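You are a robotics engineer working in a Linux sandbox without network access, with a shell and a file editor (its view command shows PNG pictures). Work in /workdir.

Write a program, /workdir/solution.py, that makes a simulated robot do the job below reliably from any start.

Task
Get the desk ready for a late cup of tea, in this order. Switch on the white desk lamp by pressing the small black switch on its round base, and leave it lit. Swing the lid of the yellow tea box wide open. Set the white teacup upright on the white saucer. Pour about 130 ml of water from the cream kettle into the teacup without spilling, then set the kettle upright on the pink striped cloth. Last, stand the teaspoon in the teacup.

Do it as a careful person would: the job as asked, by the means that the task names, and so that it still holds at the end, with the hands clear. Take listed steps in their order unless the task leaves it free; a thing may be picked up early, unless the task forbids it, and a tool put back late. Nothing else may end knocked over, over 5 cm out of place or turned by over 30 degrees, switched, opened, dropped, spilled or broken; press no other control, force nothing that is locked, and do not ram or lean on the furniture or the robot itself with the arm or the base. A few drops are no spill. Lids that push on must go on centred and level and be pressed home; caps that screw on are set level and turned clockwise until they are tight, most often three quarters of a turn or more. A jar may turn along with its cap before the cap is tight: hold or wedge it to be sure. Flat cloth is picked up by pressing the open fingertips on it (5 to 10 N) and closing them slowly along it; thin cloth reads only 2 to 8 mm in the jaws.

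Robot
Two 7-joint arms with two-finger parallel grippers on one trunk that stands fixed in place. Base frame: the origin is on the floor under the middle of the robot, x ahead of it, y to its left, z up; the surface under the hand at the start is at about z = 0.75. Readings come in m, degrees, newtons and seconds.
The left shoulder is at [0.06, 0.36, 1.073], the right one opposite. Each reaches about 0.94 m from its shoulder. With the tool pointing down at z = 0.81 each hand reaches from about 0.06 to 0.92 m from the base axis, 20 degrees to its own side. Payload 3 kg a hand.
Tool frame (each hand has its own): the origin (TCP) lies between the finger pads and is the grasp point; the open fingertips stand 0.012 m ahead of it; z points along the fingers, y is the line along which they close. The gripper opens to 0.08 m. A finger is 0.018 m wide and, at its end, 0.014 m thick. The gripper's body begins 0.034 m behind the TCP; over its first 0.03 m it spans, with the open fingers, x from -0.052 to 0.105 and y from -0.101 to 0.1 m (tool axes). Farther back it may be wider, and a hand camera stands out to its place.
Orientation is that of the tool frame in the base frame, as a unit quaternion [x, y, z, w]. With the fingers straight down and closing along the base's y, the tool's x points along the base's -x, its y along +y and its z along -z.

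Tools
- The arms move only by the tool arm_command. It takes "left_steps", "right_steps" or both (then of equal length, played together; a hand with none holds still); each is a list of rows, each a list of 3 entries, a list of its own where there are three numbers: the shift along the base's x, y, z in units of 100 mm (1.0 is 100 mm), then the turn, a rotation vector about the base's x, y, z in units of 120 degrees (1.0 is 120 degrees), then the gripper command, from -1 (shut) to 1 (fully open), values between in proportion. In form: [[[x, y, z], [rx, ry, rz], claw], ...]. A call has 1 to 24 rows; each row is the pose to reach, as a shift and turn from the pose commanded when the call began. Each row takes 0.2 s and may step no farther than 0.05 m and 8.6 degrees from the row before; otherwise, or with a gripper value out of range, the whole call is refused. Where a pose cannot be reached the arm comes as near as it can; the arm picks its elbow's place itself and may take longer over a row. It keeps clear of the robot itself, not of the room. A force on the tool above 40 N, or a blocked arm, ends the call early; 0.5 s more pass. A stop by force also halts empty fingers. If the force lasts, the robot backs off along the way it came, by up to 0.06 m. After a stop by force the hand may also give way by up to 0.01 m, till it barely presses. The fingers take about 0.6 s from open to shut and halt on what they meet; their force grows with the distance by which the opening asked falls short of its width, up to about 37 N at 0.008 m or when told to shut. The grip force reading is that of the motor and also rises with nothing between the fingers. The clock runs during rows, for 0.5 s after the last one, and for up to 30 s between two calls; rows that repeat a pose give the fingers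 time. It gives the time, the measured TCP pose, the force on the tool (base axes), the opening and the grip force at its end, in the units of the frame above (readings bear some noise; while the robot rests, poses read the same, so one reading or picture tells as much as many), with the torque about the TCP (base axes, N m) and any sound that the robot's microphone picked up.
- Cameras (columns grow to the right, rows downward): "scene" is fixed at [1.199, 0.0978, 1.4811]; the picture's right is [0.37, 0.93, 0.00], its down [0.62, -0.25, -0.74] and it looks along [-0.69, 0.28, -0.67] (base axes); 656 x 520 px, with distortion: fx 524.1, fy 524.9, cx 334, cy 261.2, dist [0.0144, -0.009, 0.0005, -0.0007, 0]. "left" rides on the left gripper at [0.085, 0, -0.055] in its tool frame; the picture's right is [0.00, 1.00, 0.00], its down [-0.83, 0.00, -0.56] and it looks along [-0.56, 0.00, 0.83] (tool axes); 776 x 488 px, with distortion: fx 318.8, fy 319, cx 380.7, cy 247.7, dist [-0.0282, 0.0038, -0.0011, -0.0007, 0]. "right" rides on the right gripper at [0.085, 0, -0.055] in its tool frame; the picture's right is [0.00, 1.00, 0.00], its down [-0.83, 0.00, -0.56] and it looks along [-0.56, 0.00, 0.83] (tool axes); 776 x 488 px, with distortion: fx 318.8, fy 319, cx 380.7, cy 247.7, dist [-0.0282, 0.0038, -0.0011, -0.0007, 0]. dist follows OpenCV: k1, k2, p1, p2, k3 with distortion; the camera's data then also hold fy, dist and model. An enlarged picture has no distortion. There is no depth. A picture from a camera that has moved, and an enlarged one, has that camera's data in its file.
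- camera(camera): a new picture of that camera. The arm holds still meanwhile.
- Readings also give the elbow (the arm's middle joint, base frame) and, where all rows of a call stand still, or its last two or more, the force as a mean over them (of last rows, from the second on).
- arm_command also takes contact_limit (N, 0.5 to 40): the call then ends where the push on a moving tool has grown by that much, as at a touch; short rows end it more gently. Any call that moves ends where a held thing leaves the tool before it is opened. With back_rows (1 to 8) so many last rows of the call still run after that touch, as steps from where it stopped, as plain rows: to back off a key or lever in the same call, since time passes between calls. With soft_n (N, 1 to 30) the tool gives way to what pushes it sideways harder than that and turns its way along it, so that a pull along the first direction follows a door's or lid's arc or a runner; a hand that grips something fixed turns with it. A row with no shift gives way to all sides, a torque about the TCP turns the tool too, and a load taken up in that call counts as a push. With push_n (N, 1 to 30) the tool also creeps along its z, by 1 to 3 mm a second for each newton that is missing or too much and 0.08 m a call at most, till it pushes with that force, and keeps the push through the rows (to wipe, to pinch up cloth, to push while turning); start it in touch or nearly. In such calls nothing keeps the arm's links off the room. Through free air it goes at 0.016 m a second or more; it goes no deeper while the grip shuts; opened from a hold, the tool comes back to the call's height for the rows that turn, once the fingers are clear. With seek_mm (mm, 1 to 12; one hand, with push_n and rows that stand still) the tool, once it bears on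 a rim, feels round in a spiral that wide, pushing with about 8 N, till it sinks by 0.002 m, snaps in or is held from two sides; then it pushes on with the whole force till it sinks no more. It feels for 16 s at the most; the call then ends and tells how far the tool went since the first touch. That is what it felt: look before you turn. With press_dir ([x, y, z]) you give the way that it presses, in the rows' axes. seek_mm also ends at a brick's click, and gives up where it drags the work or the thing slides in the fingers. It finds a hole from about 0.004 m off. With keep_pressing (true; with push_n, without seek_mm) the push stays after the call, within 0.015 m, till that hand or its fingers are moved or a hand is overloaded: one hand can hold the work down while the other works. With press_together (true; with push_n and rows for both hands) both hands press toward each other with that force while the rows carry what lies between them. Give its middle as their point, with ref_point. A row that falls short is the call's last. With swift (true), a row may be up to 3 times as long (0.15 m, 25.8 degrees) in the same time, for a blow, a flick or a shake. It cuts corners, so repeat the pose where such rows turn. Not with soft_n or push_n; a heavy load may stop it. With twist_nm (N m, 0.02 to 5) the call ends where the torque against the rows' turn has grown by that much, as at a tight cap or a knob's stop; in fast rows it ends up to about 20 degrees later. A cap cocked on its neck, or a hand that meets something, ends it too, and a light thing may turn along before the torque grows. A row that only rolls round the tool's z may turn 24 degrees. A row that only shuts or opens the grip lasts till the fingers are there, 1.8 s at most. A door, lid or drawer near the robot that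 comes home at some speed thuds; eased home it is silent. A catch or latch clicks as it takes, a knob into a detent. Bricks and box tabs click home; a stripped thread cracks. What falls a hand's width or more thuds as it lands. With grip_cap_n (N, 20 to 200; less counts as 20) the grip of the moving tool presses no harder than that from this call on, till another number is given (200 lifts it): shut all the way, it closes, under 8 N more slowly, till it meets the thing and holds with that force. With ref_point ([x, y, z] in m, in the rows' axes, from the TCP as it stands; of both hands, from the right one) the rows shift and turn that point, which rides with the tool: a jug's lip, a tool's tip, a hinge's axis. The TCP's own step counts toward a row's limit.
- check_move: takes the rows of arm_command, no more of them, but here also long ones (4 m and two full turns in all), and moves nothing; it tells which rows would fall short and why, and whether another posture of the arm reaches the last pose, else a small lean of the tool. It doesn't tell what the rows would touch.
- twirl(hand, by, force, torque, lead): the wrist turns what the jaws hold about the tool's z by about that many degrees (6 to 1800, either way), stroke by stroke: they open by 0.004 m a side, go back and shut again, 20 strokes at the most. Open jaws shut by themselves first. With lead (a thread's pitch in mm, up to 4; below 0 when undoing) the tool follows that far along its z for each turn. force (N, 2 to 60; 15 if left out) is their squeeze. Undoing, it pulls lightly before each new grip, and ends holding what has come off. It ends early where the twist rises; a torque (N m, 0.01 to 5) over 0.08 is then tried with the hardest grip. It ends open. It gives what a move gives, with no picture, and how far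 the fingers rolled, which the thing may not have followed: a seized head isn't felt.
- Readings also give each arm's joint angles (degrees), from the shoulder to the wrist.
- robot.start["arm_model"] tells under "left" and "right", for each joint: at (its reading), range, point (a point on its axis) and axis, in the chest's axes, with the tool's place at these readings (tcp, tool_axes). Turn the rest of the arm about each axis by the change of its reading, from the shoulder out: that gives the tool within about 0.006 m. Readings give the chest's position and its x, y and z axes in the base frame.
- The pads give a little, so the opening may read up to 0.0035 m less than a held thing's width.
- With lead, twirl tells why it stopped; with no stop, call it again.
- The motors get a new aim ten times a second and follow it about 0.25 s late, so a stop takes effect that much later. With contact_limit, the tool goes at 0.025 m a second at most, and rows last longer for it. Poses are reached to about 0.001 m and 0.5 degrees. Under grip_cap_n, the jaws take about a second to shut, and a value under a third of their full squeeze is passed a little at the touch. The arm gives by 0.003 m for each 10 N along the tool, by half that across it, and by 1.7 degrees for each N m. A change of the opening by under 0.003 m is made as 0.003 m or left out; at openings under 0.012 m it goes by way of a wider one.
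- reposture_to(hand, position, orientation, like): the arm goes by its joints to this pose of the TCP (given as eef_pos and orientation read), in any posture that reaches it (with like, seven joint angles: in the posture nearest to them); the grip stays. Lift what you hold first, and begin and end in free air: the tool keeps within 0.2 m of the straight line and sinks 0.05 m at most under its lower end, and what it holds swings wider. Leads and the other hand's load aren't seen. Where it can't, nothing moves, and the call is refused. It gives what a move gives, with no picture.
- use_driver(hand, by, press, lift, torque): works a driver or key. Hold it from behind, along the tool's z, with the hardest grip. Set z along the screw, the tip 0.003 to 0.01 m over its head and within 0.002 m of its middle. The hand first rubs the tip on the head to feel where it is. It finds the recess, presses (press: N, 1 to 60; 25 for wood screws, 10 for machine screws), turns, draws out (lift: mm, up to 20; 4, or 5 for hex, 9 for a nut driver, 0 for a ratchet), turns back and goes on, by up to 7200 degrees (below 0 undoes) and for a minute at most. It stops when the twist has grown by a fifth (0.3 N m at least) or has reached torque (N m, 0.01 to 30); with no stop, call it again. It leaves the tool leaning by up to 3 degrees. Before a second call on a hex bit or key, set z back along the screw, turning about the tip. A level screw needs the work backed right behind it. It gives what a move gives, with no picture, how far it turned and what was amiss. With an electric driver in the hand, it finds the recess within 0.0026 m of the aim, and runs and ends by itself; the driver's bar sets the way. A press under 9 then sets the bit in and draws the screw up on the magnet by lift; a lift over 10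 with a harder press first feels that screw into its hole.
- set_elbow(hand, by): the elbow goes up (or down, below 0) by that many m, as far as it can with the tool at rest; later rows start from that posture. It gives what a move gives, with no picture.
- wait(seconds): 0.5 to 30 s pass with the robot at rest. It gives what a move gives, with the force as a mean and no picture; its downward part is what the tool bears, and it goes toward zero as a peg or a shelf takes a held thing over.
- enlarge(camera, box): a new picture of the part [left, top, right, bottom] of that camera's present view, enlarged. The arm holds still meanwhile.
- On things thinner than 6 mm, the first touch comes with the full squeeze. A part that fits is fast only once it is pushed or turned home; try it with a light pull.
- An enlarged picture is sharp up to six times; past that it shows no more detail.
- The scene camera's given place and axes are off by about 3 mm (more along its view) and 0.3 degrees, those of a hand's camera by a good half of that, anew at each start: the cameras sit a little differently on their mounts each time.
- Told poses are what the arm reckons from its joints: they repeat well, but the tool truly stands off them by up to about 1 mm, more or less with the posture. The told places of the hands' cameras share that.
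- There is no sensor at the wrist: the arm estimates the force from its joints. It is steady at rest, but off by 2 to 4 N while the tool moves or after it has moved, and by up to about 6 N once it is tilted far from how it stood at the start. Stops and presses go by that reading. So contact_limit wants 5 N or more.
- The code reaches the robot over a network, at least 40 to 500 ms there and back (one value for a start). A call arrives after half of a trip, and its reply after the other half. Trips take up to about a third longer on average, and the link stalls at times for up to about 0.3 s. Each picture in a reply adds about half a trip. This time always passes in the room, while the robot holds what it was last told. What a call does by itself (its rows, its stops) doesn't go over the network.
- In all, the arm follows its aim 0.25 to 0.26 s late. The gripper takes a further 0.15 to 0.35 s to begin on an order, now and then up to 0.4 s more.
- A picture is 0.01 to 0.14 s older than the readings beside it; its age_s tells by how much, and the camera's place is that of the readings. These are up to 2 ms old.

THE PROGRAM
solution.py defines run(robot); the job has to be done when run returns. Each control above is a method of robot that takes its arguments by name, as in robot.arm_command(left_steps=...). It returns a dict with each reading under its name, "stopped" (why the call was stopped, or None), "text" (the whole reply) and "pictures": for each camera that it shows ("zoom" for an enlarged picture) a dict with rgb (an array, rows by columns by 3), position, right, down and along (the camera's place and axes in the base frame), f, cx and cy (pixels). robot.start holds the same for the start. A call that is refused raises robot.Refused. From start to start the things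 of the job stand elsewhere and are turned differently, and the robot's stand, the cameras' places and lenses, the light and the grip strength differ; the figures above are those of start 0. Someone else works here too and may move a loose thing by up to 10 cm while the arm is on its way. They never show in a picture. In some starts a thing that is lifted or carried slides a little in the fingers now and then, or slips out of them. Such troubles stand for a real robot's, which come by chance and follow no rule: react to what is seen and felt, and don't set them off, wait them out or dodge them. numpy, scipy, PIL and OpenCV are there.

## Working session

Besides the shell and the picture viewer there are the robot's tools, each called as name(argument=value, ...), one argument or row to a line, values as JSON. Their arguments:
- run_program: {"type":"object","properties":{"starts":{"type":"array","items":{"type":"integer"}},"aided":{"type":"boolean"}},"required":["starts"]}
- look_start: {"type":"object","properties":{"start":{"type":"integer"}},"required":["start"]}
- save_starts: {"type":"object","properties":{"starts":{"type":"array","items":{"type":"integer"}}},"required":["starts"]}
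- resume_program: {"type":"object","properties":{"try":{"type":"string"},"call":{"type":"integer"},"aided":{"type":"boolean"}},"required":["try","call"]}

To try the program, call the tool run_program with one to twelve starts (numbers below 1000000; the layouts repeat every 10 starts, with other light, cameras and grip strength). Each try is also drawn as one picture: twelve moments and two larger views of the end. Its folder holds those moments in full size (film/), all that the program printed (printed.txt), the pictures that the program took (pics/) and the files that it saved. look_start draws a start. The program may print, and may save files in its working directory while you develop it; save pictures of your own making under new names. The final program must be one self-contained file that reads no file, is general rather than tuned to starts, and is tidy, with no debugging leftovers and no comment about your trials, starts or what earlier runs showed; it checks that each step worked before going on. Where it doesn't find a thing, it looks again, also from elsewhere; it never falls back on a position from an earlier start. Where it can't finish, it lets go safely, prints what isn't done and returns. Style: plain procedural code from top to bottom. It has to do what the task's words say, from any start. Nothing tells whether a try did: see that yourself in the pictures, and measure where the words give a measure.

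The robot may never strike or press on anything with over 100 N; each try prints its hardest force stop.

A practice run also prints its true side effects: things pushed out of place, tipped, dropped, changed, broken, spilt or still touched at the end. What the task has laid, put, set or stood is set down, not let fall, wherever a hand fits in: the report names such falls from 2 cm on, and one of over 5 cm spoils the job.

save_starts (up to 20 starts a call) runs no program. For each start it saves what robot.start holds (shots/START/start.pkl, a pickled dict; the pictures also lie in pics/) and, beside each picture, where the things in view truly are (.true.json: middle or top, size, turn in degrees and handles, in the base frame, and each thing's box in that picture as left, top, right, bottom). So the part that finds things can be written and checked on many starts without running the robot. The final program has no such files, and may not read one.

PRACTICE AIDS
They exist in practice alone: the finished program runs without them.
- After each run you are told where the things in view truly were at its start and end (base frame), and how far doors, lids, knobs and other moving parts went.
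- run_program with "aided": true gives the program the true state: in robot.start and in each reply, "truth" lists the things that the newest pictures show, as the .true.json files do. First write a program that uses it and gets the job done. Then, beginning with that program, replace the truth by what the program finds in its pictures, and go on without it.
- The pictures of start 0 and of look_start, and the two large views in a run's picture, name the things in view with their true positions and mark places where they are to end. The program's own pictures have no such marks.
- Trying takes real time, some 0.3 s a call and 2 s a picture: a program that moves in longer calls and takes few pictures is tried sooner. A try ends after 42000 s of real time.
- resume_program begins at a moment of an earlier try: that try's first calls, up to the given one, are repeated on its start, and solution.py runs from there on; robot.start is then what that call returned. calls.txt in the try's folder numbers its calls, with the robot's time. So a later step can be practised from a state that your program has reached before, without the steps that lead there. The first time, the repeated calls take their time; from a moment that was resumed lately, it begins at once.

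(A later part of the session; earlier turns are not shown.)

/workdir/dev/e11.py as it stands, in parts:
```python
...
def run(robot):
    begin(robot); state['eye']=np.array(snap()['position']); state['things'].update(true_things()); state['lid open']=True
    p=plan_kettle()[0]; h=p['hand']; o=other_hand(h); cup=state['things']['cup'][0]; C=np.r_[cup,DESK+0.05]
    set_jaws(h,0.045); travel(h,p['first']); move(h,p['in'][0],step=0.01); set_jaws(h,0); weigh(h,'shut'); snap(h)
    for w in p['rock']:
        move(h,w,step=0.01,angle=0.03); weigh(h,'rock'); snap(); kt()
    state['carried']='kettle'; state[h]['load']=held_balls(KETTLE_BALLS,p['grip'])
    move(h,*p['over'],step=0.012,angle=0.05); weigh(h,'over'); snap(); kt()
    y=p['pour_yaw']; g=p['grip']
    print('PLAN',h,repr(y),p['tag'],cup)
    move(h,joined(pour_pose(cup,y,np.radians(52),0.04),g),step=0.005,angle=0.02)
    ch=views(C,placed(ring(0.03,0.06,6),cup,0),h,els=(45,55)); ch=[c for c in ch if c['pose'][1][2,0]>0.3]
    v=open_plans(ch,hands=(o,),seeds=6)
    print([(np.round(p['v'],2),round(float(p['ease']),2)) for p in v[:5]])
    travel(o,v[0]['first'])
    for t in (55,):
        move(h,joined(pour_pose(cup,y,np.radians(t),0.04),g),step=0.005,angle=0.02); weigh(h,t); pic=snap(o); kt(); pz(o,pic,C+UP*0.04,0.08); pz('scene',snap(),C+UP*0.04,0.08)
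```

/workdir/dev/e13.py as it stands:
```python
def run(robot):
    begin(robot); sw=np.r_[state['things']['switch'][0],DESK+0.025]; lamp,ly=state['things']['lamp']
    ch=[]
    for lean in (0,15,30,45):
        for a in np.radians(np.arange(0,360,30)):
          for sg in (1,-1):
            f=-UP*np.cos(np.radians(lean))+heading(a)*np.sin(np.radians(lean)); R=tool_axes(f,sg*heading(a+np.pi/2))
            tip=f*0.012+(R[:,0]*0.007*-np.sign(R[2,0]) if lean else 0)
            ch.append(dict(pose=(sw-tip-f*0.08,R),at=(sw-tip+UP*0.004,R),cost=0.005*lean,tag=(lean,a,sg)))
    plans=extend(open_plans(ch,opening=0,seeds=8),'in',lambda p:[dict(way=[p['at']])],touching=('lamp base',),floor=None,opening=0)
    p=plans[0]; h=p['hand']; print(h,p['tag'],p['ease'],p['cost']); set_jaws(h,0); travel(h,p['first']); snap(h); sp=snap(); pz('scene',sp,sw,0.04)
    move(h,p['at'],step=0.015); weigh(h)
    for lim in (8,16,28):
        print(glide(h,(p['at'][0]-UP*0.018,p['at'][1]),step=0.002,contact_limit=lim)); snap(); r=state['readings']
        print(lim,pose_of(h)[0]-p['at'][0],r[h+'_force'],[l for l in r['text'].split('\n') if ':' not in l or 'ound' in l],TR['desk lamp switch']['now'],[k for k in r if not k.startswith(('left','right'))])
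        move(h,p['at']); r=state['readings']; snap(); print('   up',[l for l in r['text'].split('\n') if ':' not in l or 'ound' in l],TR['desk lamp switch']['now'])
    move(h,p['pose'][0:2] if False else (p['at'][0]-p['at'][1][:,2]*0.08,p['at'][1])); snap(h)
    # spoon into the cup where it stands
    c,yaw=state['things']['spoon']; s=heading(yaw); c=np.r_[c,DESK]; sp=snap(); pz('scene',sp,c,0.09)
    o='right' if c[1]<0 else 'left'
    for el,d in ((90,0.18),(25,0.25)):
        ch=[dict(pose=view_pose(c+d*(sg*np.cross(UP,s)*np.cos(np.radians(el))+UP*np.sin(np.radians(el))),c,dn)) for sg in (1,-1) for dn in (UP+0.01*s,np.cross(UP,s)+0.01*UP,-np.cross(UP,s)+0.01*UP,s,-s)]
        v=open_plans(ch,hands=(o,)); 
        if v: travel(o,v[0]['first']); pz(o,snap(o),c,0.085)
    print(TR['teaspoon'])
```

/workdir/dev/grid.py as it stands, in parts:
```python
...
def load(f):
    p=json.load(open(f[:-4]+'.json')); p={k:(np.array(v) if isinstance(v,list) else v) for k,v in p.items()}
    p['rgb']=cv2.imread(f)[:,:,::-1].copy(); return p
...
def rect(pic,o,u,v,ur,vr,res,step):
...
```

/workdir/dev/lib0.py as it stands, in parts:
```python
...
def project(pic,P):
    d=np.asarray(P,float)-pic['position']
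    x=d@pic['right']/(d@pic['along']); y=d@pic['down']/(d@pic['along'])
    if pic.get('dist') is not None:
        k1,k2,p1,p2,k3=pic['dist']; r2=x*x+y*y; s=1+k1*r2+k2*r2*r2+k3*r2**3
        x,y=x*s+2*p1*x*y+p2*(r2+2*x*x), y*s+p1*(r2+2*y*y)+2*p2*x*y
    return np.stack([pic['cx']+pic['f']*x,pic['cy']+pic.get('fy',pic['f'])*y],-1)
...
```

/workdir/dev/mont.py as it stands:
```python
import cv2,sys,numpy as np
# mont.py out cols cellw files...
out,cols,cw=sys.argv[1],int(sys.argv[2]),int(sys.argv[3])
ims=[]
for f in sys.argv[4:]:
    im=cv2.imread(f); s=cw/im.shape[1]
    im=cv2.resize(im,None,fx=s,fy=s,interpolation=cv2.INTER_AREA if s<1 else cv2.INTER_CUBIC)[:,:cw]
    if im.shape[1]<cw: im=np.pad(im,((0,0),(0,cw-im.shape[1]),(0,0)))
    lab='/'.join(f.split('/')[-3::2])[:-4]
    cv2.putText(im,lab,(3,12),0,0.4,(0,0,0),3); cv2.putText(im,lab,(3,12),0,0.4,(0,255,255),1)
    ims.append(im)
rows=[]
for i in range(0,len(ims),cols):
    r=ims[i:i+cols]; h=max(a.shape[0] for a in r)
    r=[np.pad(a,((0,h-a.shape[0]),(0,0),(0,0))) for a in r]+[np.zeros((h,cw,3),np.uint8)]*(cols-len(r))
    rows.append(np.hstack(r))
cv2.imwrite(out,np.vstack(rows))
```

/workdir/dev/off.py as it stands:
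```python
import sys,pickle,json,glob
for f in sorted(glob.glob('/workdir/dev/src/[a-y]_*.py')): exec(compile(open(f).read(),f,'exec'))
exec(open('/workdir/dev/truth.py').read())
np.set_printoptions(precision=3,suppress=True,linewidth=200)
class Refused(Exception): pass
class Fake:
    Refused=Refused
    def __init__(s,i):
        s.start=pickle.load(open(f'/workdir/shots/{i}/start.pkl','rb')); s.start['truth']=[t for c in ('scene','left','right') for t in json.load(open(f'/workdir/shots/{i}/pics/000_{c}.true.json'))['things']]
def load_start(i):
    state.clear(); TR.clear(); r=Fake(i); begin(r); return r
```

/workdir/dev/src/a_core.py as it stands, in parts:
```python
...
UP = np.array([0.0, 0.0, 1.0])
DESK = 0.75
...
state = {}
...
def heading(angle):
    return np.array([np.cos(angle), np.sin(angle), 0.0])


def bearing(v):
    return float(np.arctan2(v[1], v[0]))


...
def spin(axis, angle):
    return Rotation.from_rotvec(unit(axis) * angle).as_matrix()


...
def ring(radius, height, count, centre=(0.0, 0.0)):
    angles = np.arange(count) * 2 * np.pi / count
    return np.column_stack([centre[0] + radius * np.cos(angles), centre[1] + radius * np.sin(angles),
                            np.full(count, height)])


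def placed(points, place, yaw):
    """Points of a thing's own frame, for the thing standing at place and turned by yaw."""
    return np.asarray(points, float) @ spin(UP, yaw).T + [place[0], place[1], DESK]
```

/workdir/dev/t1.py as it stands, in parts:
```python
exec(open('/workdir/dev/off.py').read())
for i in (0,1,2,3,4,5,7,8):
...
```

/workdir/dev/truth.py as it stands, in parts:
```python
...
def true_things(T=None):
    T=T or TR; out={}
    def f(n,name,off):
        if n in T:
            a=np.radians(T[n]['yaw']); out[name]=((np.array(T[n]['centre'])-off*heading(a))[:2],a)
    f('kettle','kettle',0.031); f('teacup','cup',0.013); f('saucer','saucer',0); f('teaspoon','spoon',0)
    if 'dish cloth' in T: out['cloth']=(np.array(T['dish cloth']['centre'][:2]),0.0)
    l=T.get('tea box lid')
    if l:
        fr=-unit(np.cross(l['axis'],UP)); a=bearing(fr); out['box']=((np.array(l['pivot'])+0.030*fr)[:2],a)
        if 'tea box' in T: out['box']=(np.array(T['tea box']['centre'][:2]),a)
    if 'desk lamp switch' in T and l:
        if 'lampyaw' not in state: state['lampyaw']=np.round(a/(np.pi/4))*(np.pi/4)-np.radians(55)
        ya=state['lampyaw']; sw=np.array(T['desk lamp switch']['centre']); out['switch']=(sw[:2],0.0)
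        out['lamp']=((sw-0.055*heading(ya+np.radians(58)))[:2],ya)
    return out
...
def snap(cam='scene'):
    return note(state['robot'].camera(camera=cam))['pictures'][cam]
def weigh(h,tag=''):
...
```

View /workdir/view/m.png

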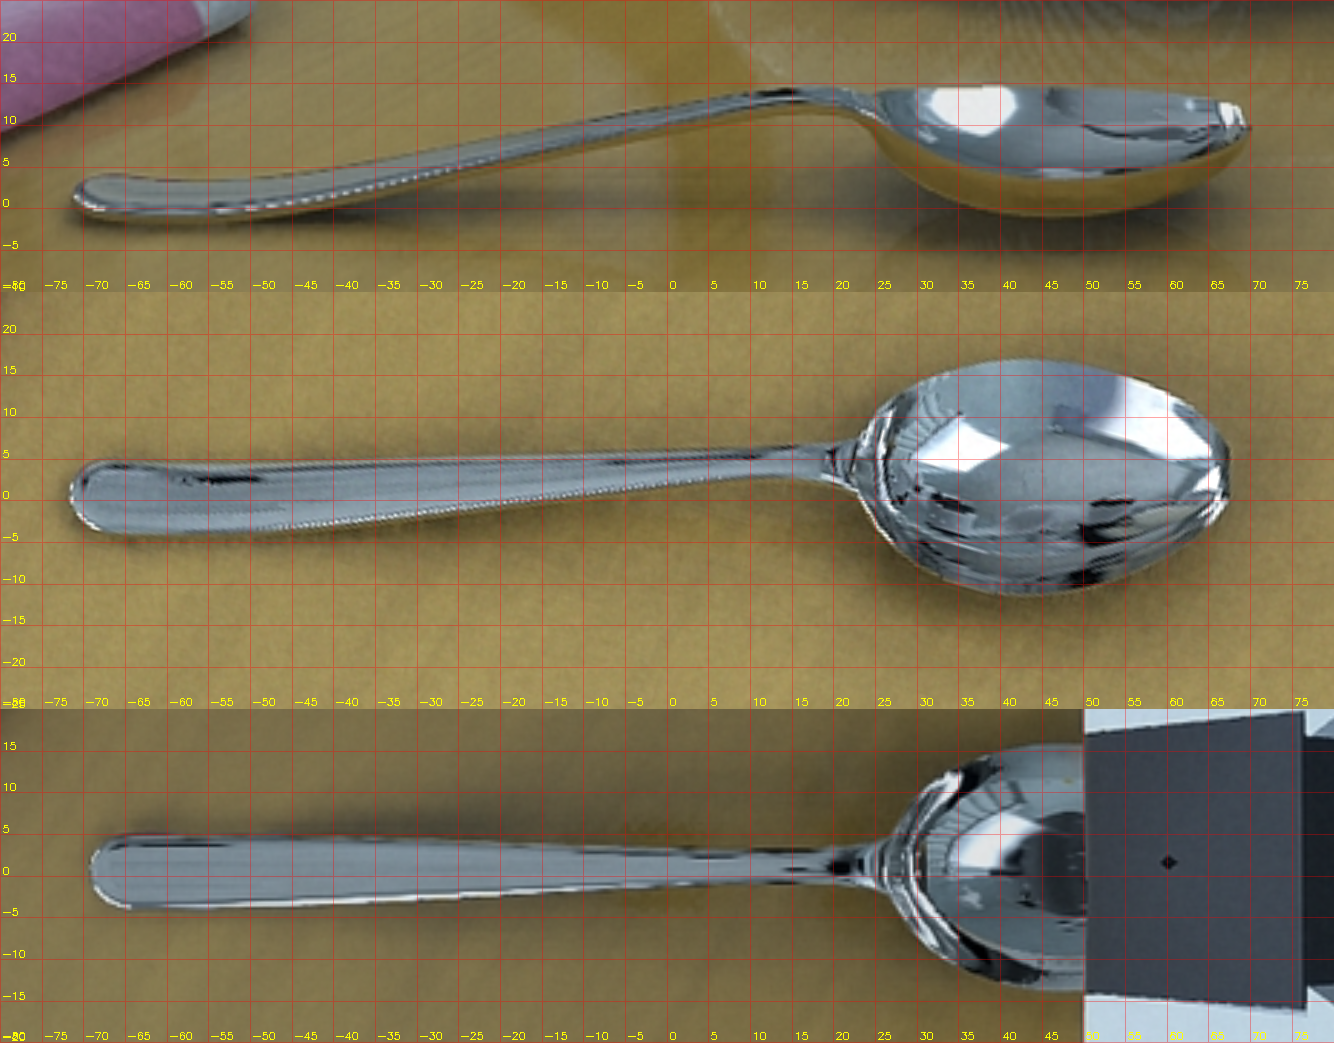

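save_starts(
  starts=[20,21,22,23,24,25,26,27,28,29,30,31,32,33,34,35,36,37,38,39],
)

```text
shots/20: start.pkl, pics/000_scene.true.json, pics/000_right.true.json, pics/000_left.true.json
shots/21: start.pkl, pics/000_scene.true.json, pics/000_right.true.json, pics/000_left.true.json
shots/22: start.pkl, pics/000_scene.true.json, pics/000_right.true.json, pics/000_left.true.json
shots/23: start.pkl, pics/000_scene.true.json, pics/000_right.true.json, pics/000_left.true.json
shots/24: start.pkl, pics/000_scene.true.json, pics/000_right.true.json, pics/000_left.true.json
shots/25: start.pkl, pics/000_scene.true.json, pics/000_right.true.json, pics/000_left.true.json
shots/26: start.pkl, pics/000_scene.true.json, pics/000_right.true.json, pics/000_left.true.json
shots/27: start.pkl, pics/000_scene.true.json, pics/000_right.true.json, pics/000_left.true.json
shots/28: start.pkl, pics/000_scene.true.json, pics/000_right.true.json, pics/000_left.true.json
shots/29: start.pkl, pics/000_scene.true.json, pics/000_right.true.json, pics/000_left.true.json
shots/30: start.pkl, pics/000_scene.true.json, pics/000_right.true.json, pics/000_left.true.json
shots/31: start.pkl, pics/000_scene.true.json, pics/000_right.true.json, pics/000_left.true.json
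shots/32: start.pkl, pics/000_scene.true.json, pics/000_right.true.json, pics/000_left.true.json
shots/33: start.pkl, pics/000_scene.true.json, pics/000_right.true.json, pics/000_left.true.json
shots/34: start.pkl, pics/000_scene.true.json, pics/000_right.true.json, pics/000_left.true.json
shots/35: start.pkl, pics/000_scene.true.json, pics/000_right.true.json, pics/000_left.true.json
shots/36: start.pkl, pics/000_scene.true.json, pics/000_right.true.json, pics/000_left.true.json
shots/37: start.pkl, pics/000_scene.true.json, pics/000_right.true.json, pics/000_left.true.json
shots/38: start.pkl, pics/000_scene.true.json, pics/000_right.true.json, pics/000_left.true.json
shots/39: start.pkl, pics/000_scene.true.json, pics/000_right.true.json, pics/000_left.true.json
```

save_starts(
  starts=[40,41,42,43,44,45,46,47,48,49,50,51,52,53,54,55,56,57,58,59],
)

```text
shots/40: start.pkl, pics/000_scene.true.json, pics/000_right.true.json, pics/000_left.true.json
shots/41: start.pkl, pics/000_scene.true.json, pics/000_right.true.json, pics/000_left.true.json
shots/42: start.pkl, pics/000_scene.true.json, pics/000_right.true.json, pics/000_left.true.json
shots/43: start.pkl, pics/000_scene.true.json, pics/000_right.true.json, pics/000_left.true.json
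shots/44: start.pkl, pics/000_scene.true.json, pics/000_right.true.json, pics/000_left.true.json
shots/45: start.pkl, pics/000_scene.true.json, pics/000_right.true.json, pics/000_left.true.json
shots/46: start.pkl, pics/000_scene.true.json, pics/000_right.true.json, pics/000_left.true.json
shots/47: start.pkl, pics/000_scene.true.json, pics/000_right.true.json, pics/000_left.true.json
shots/48: start.pkl, pics/000_scene.true.json, pics/000_right.true.json, pics/000_left.true.json
shots/49: start.pkl, pics/000_scene.true.json, pics/000_right.true.json, pics/000_left.true.json
shots/50: start.pkl, pics/000_scene.true.json, pics/000_right.true.json, pics/000_left.true.json
shots/51: start.pkl, pics/000_scene.true.json, pics/000_right.true.json, pics/000_left.true.json
shots/52: start.pkl, pics/000_scene.true.json, pics/000_right.true.json, pics/000_left.true.json
shots/53: start.pkl, pics/000_scene.true.json, pics/000_right.true.json, pics/000_left.true.json
shots/54: start.pkl, pics/000_scene.true.json, pics/000_right.true.json, pics/000_left.true.json
shots/55: start.pkl, pics/000_scene.true.json, pics/000_right.true.json, pics/000_left.true.json
shots/56: start.pkl, pics/000_scene.true.json, pics/000_right.true.json, pics/000_left.true.json
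shots/57: start.pkl, pics/000_scene.true.json, pics/000_right.true.json, pics/000_left.true.json
shots/58: start.pkl, pics/000_scene.true.json, pics/000_right.true.json, pics/000_left.true.json
shots/59: start.pkl, pics/000_scene.true.json, pics/000_right.true.json, pics/000_left.true.json
```

```bash
cd /workdir
cat > /tmp/t.py <<'E'
exec(open('/workdir/dev/off.py').read()); sys.path.insert(0,'/workdir/dev'); from grid import project
import matplotlib; matplotlib.use('Agg'); import matplotlib.pyplot as plt
S={}
for i in range(60):
    r=load_start(i); T=state['things']
    for cam,pic in r.start['pictures'].items():
        pic={k:(np.array(v) if isinstance(v,list) else v) for k,v in pic.items()}
        vis={t['name'] for t in json.load(open(f'/workdir/shots/{i}/pics/000_{cam}.true.json'))['things']}
        L=np.log(cv2.GaussianBlur(pic['rgb'].astype(np.float32),(0,0),0.8)+8); tone=np.dstack([L.mean(2),L[...,0]-L[...,1],L[...,2]-L[...,1]])
        def add(n,key,pts,tn):
            if key not in T or tn not in vis: return
            P=placed(pts,*T[key]); q=project(pic,P).round().astype(int); ok=(q>=0).all(1)&(q[:,0]<tone.shape[1])&(q[:,1]<tone.shape[0])&((P-pic['position'])@pic['along']>0.05)
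            if ok.all(): S.setdefault(n,[]).append(np.median(tone[q[:,1],q[:,0]],axis=0))
        add('saucer','saucer',ring(0.05,0.012,12),'saucer'); add('cup','cup',ring(0.025,0.062,12),'teacup'); add('lid','kettle',ring(0.035,0.203,12),'kettle lid')
        add('desk','saucer',ring(0.088,0,12),'saucer'); add('cloth','cloth',ring(0.04,0.008,12),'dish cloth'); add('lamp','lamp',ring(0.065,0.02,12),'desk lamp switch'); add('switch','switch',ring(0.001,0.025,3),'desk lamp switch')
        add('label','box',[(0.012,y,0.05) for y in np.linspace(-.03,.03,9)],'tea box lid'); add('grey','box',[(-0.012,y,0.05) for y in np.linspace(-.03,.03,9)],'tea box lid'); add('spoon','spoon',ring(0.006,0.01,9,(0.046,0)),'teaspoon')
        if 'kettle' in T:
            a=bearing(pic['position'][:2]-T['kettle'][0])-T['kettle'][1]; add('cream','kettle',[0.068*heading(a+d)+UP*0.11 for d in np.linspace(-1,1,9)],'kettle')
        if 'box' in T:
            d=spin(UP,-T['box'][1])@(pic['position']-np.r_[T['box'][0],DESK])
            add('yellow','box',[(0.03*np.sign(d[0]),y,0.01) if abs(d[0])>abs(d[1]) else (y*0.6,0.046*np.sign(d[1]),0.01) for y in np.linspace(-.04,.04,9)],'tea box')
fig,ax=plt.subplots(1,2,figsize=(14,6))
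for k,(n,v) in enumerate(S.items()):
    v=np.array(v); c=plt.cm.tab20(k*2%20+k//10); ax[0].scatter(v[:,1],v[:,2],s=8,label=n,color=c); ax[1].scatter(v[:,0],v[:,2],s=8,color=c); print(n,len(v),np.percentile(v,[3,50,97],axis=0).T.round(2).tolist())
ax[0].legend(); ax[0].grid(); ax[1].grid(); plt.tight_layout(); plt.savefig('/workdir/view/m.png',dpi=90)
E
python3 /tmp/t.py
```

```text
Traceback (most recent call last):
  File "/tmp/t.py", line 2, in <module>
    import matplotlib; matplotlib.use('Agg'); import matplotlib.pyplot as plt
    ^^^^^^^^^^^^^^^^^
ModuleNotFoundError: No module named 'matplotlib'
```

```bash
cd /workdir && sed -i '/import matplotlib/d; /^fig,ax/d; /^ax\[0\].legend/d; s/c=plt.cm.*color=c); print/print/; s/\[3,50,97\]/[2,10,50,90,98]/; s/v=np.array(v)/v=np.array(v,float)/' /tmp/t.py && python3 /tmp/t.py; python3 dev/mont.py view/m.png 6 320 $(for i in $(seq 20 43); do echo shots/$i/pics/000_scene.png; done)
```

```text
saucer 167 [[4.77, 5.14, 5.29, 5.42, 5.5], [-0.16, -0.14, -0.11, -0.07, -0.05], [0.02, 0.05, 0.07, 0.1, 0.12]]
cup 124 [[4.34, 4.57, 4.79, 4.93, 5.0], [-0.16, -0.14, -0.12, -0.08, -0.06], [0.03, 0.05, 0.07, 0.1, 0.12]]
lid 89 [[3.61, 3.66, 3.8, 4.46, 5.01], [-0.19, -0.17, -0.13, -0.1, -0.07], [0.07, 0.1, 0.12, 0.15, 0.17]]
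desk 161 [[4.47, 4.59, 4.8, 5.07, 5.19], [-0.1, -0.06, 0.07, 0.13, 0.16], [-0.46, -0.43, -0.22, 0.0, 0.07]]
cloth 120 [[4.67, 4.83, 4.93, 5.08, 5.15], [-0.05, 0.19, 0.32, 0.37, 0.41], [0.09, 0.2, 0.26, 0.29, 0.31]]
lamp 155 [[4.65, 4.94, 5.2, 5.36, 5.47], [-0.16, -0.14, -0.12, -0.08, -0.06], [0.03, 0.06, 0.08, 0.1, 0.13]]
switch 178 [[3.84, 3.93, 4.28, 4.86, 5.19], [-0.21, -0.18, -0.14, -0.09, -0.07], [0.05, 0.08, 0.12, 0.15, 0.17]]
label 165 [[4.83, 4.94, 5.12, 5.39, 5.46], [-0.19, -0.17, -0.14, -0.1, -0.08], [0.05, 0.1, 0.15, 0.18, 0.21]]
grey 165 [[4.68, 4.77, 4.89, 5.24, 5.34], [-0.18, -0.16, -0.13, -0.09, -0.08], [0.1, 0.15, 0.2, 0.24, 0.26]]
spoon 162 [[4.12, 4.66, 4.85, 5.07, 5.29], [-0.15, -0.14, -0.11, -0.05, -0.04], [0.01, 0.03, 0.06, 0.09, 0.11]]
cream 88 [[4.74, 4.78, 5.1, 5.25, 5.31], [-0.1, -0.08, -0.05, -0.02, 0.01], [-0.08, -0.05, -0.03, 0.0, 0.02]]
yellow 146 [[3.65, 3.77, 4.15, 4.4, 4.58], [-0.05, -0.03, 0.01, 0.07, 0.1], [-1.96, -1.87, -1.53, -0.88, -0.71]]
```

View /workdir/view/m.png

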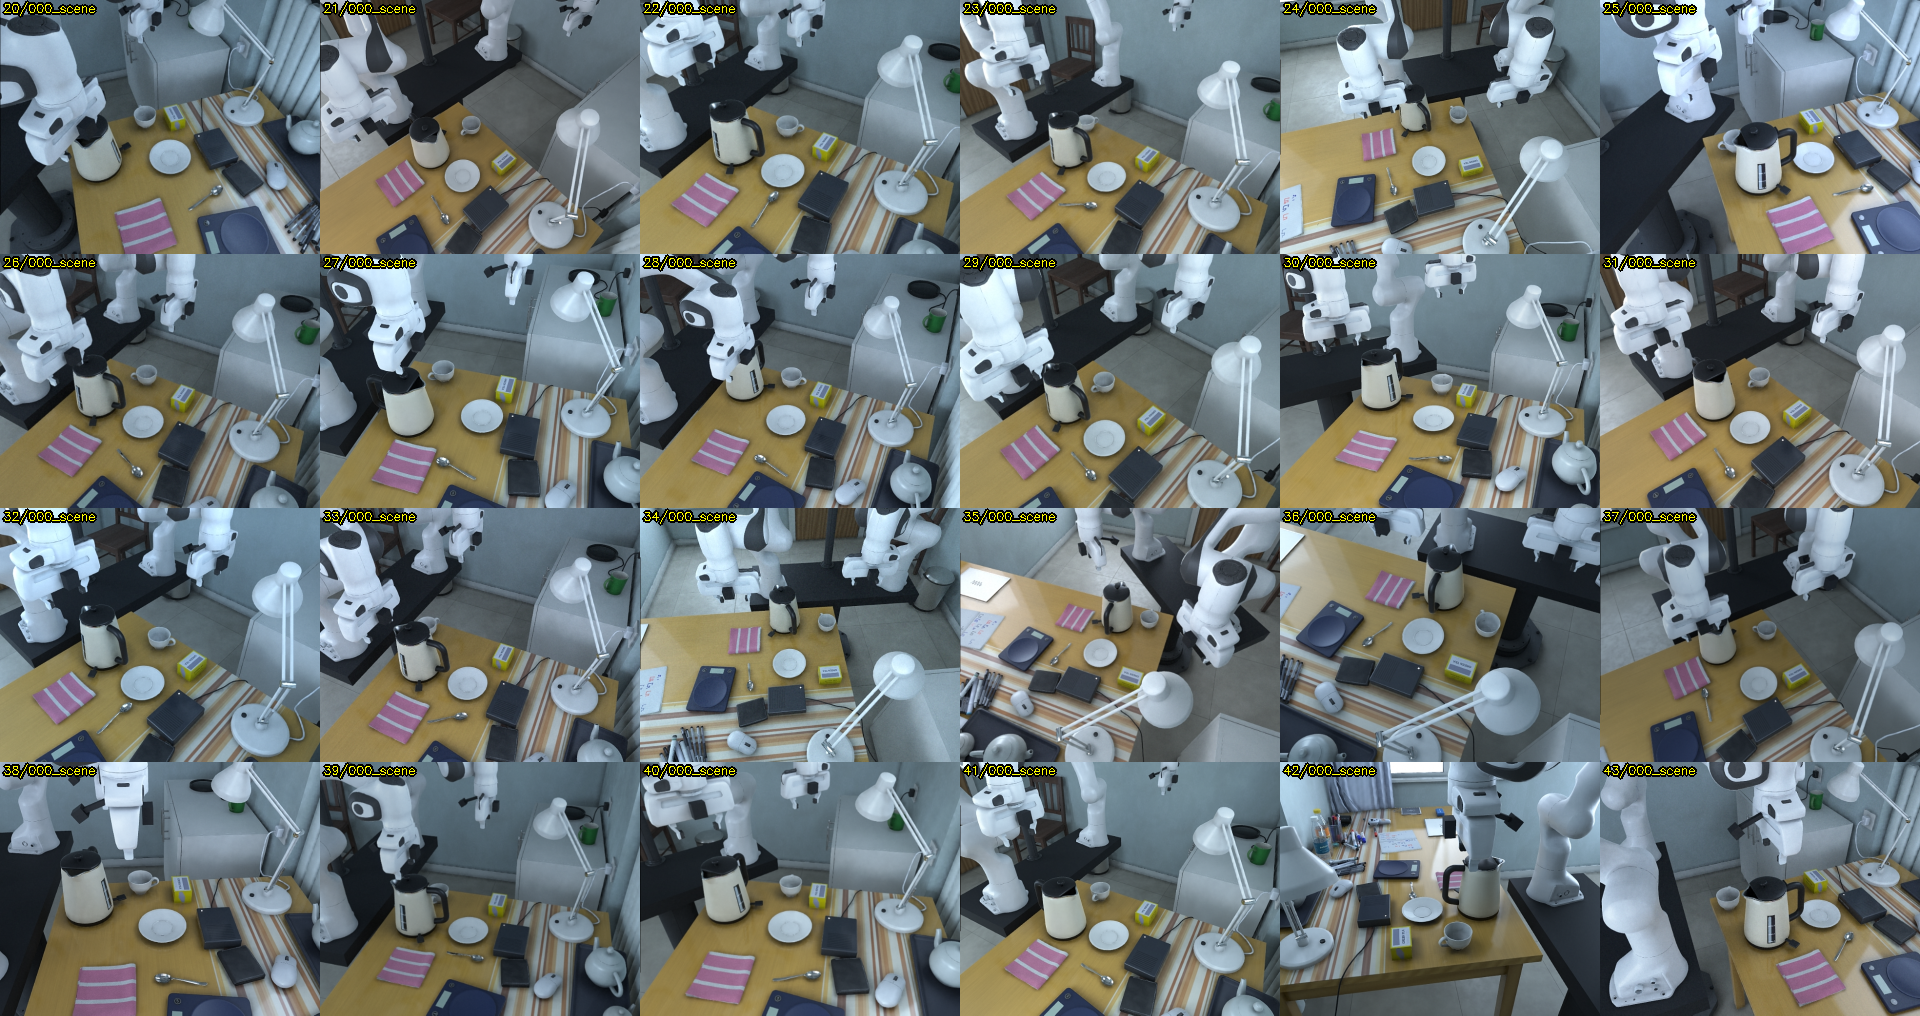

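```bash
cd /workdir && ls runs/00[2-7]*/pics/*zoom.png | tr '\n' ' ' | sed 's/runs\///g; s/_start.\/pics//g; s/_zoom.png//g'; cat > /tmp/g.py <<'E'
import sys; sys.path.insert(0,'/workdir/dev'); from grid import *
import glob
c=np.array([0.65,-0.12,0.8])
i1=rect(load('/workdir/runs/018_start2/pics/056_left.png'),c,[0,-1,0],[1,0,0],(-0.06,0.06),(-0.045,0.045),0.0002,0.01)
i2=rect(load('/workdir/runs/018_start2/pics/058_scene.png'),c,[0,-1,0],[1,0,0],(-0.06,0.06),(-0.045,0.045),0.0002,0.01)
z=sorted(glob.glob('/workdir/runs/012_start2/pics/*_right.png'))
i3=cv2.resize(cv2.imread(z[-1])[60:400,160:613],(600,450))
cv2.imwrite('/workdir/view/m.png',np.hstack([i1[:450,:600],i2[:450,:600],i3]))
E
python3 /tmp/g.py
```

```text
002/001 003/001 003/002 003/003 003/004 003/005 003/006 003/009 003/010 004/005 004/008 004/010 004/014 004/017 005/005 005/007 005/009 005/015 005/020 005/022 005/026 005/030 
```

View /workdir/view/m.png

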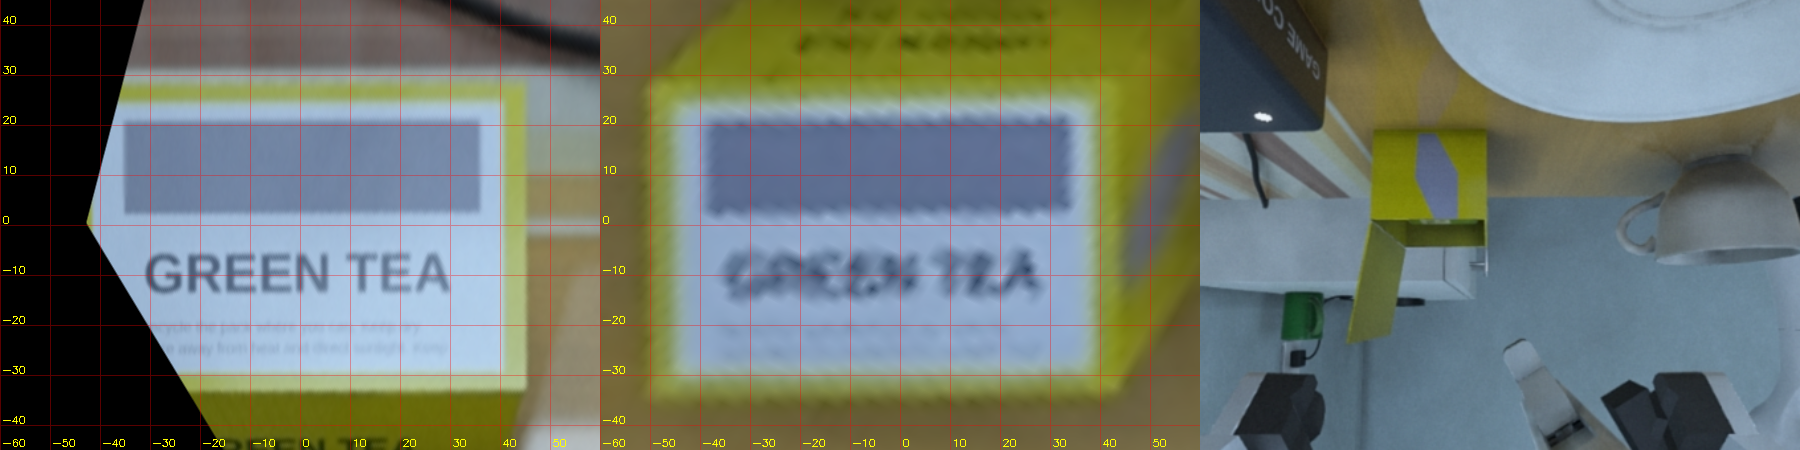

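```bash
cd /workdir; ls; wc -l dev/src/* dev/*.py; nproc; free -g
```

```text
__pycache__
dev
pics
runs
shots
solution.py
start0
view
   75 dev/src/a_core.py
  393 dev/src/b_arm.py
   35 dev/src/c_things.py
   19 dev/e1.py
   38 dev/e10.py
   19 dev/e11.py
   12 dev/e12.py
   25 dev/e13.py
   24 dev/e2.py
   27 dev/e3.py
   22 dev/e4.py
   24 dev/e5.py
   19 dev/e6.py
   16 dev/e7.py
   15 dev/e8.py
   19 dev/e9.py
   22 dev/grid.py
   74 dev/k0.py
   13 dev/kin0.py
   56 dev/lib0.py
   17 dev/mont.py
   11 dev/off.py
   18 dev/ovl.py
   17 dev/t1.py
   10 dev/tab.py
   49 dev/truth.py
 1069 total
2
               total        used        free      shared  buff/cache   available
Mem:               3           0           3           0           0           3
Swap:              0           0           0
```

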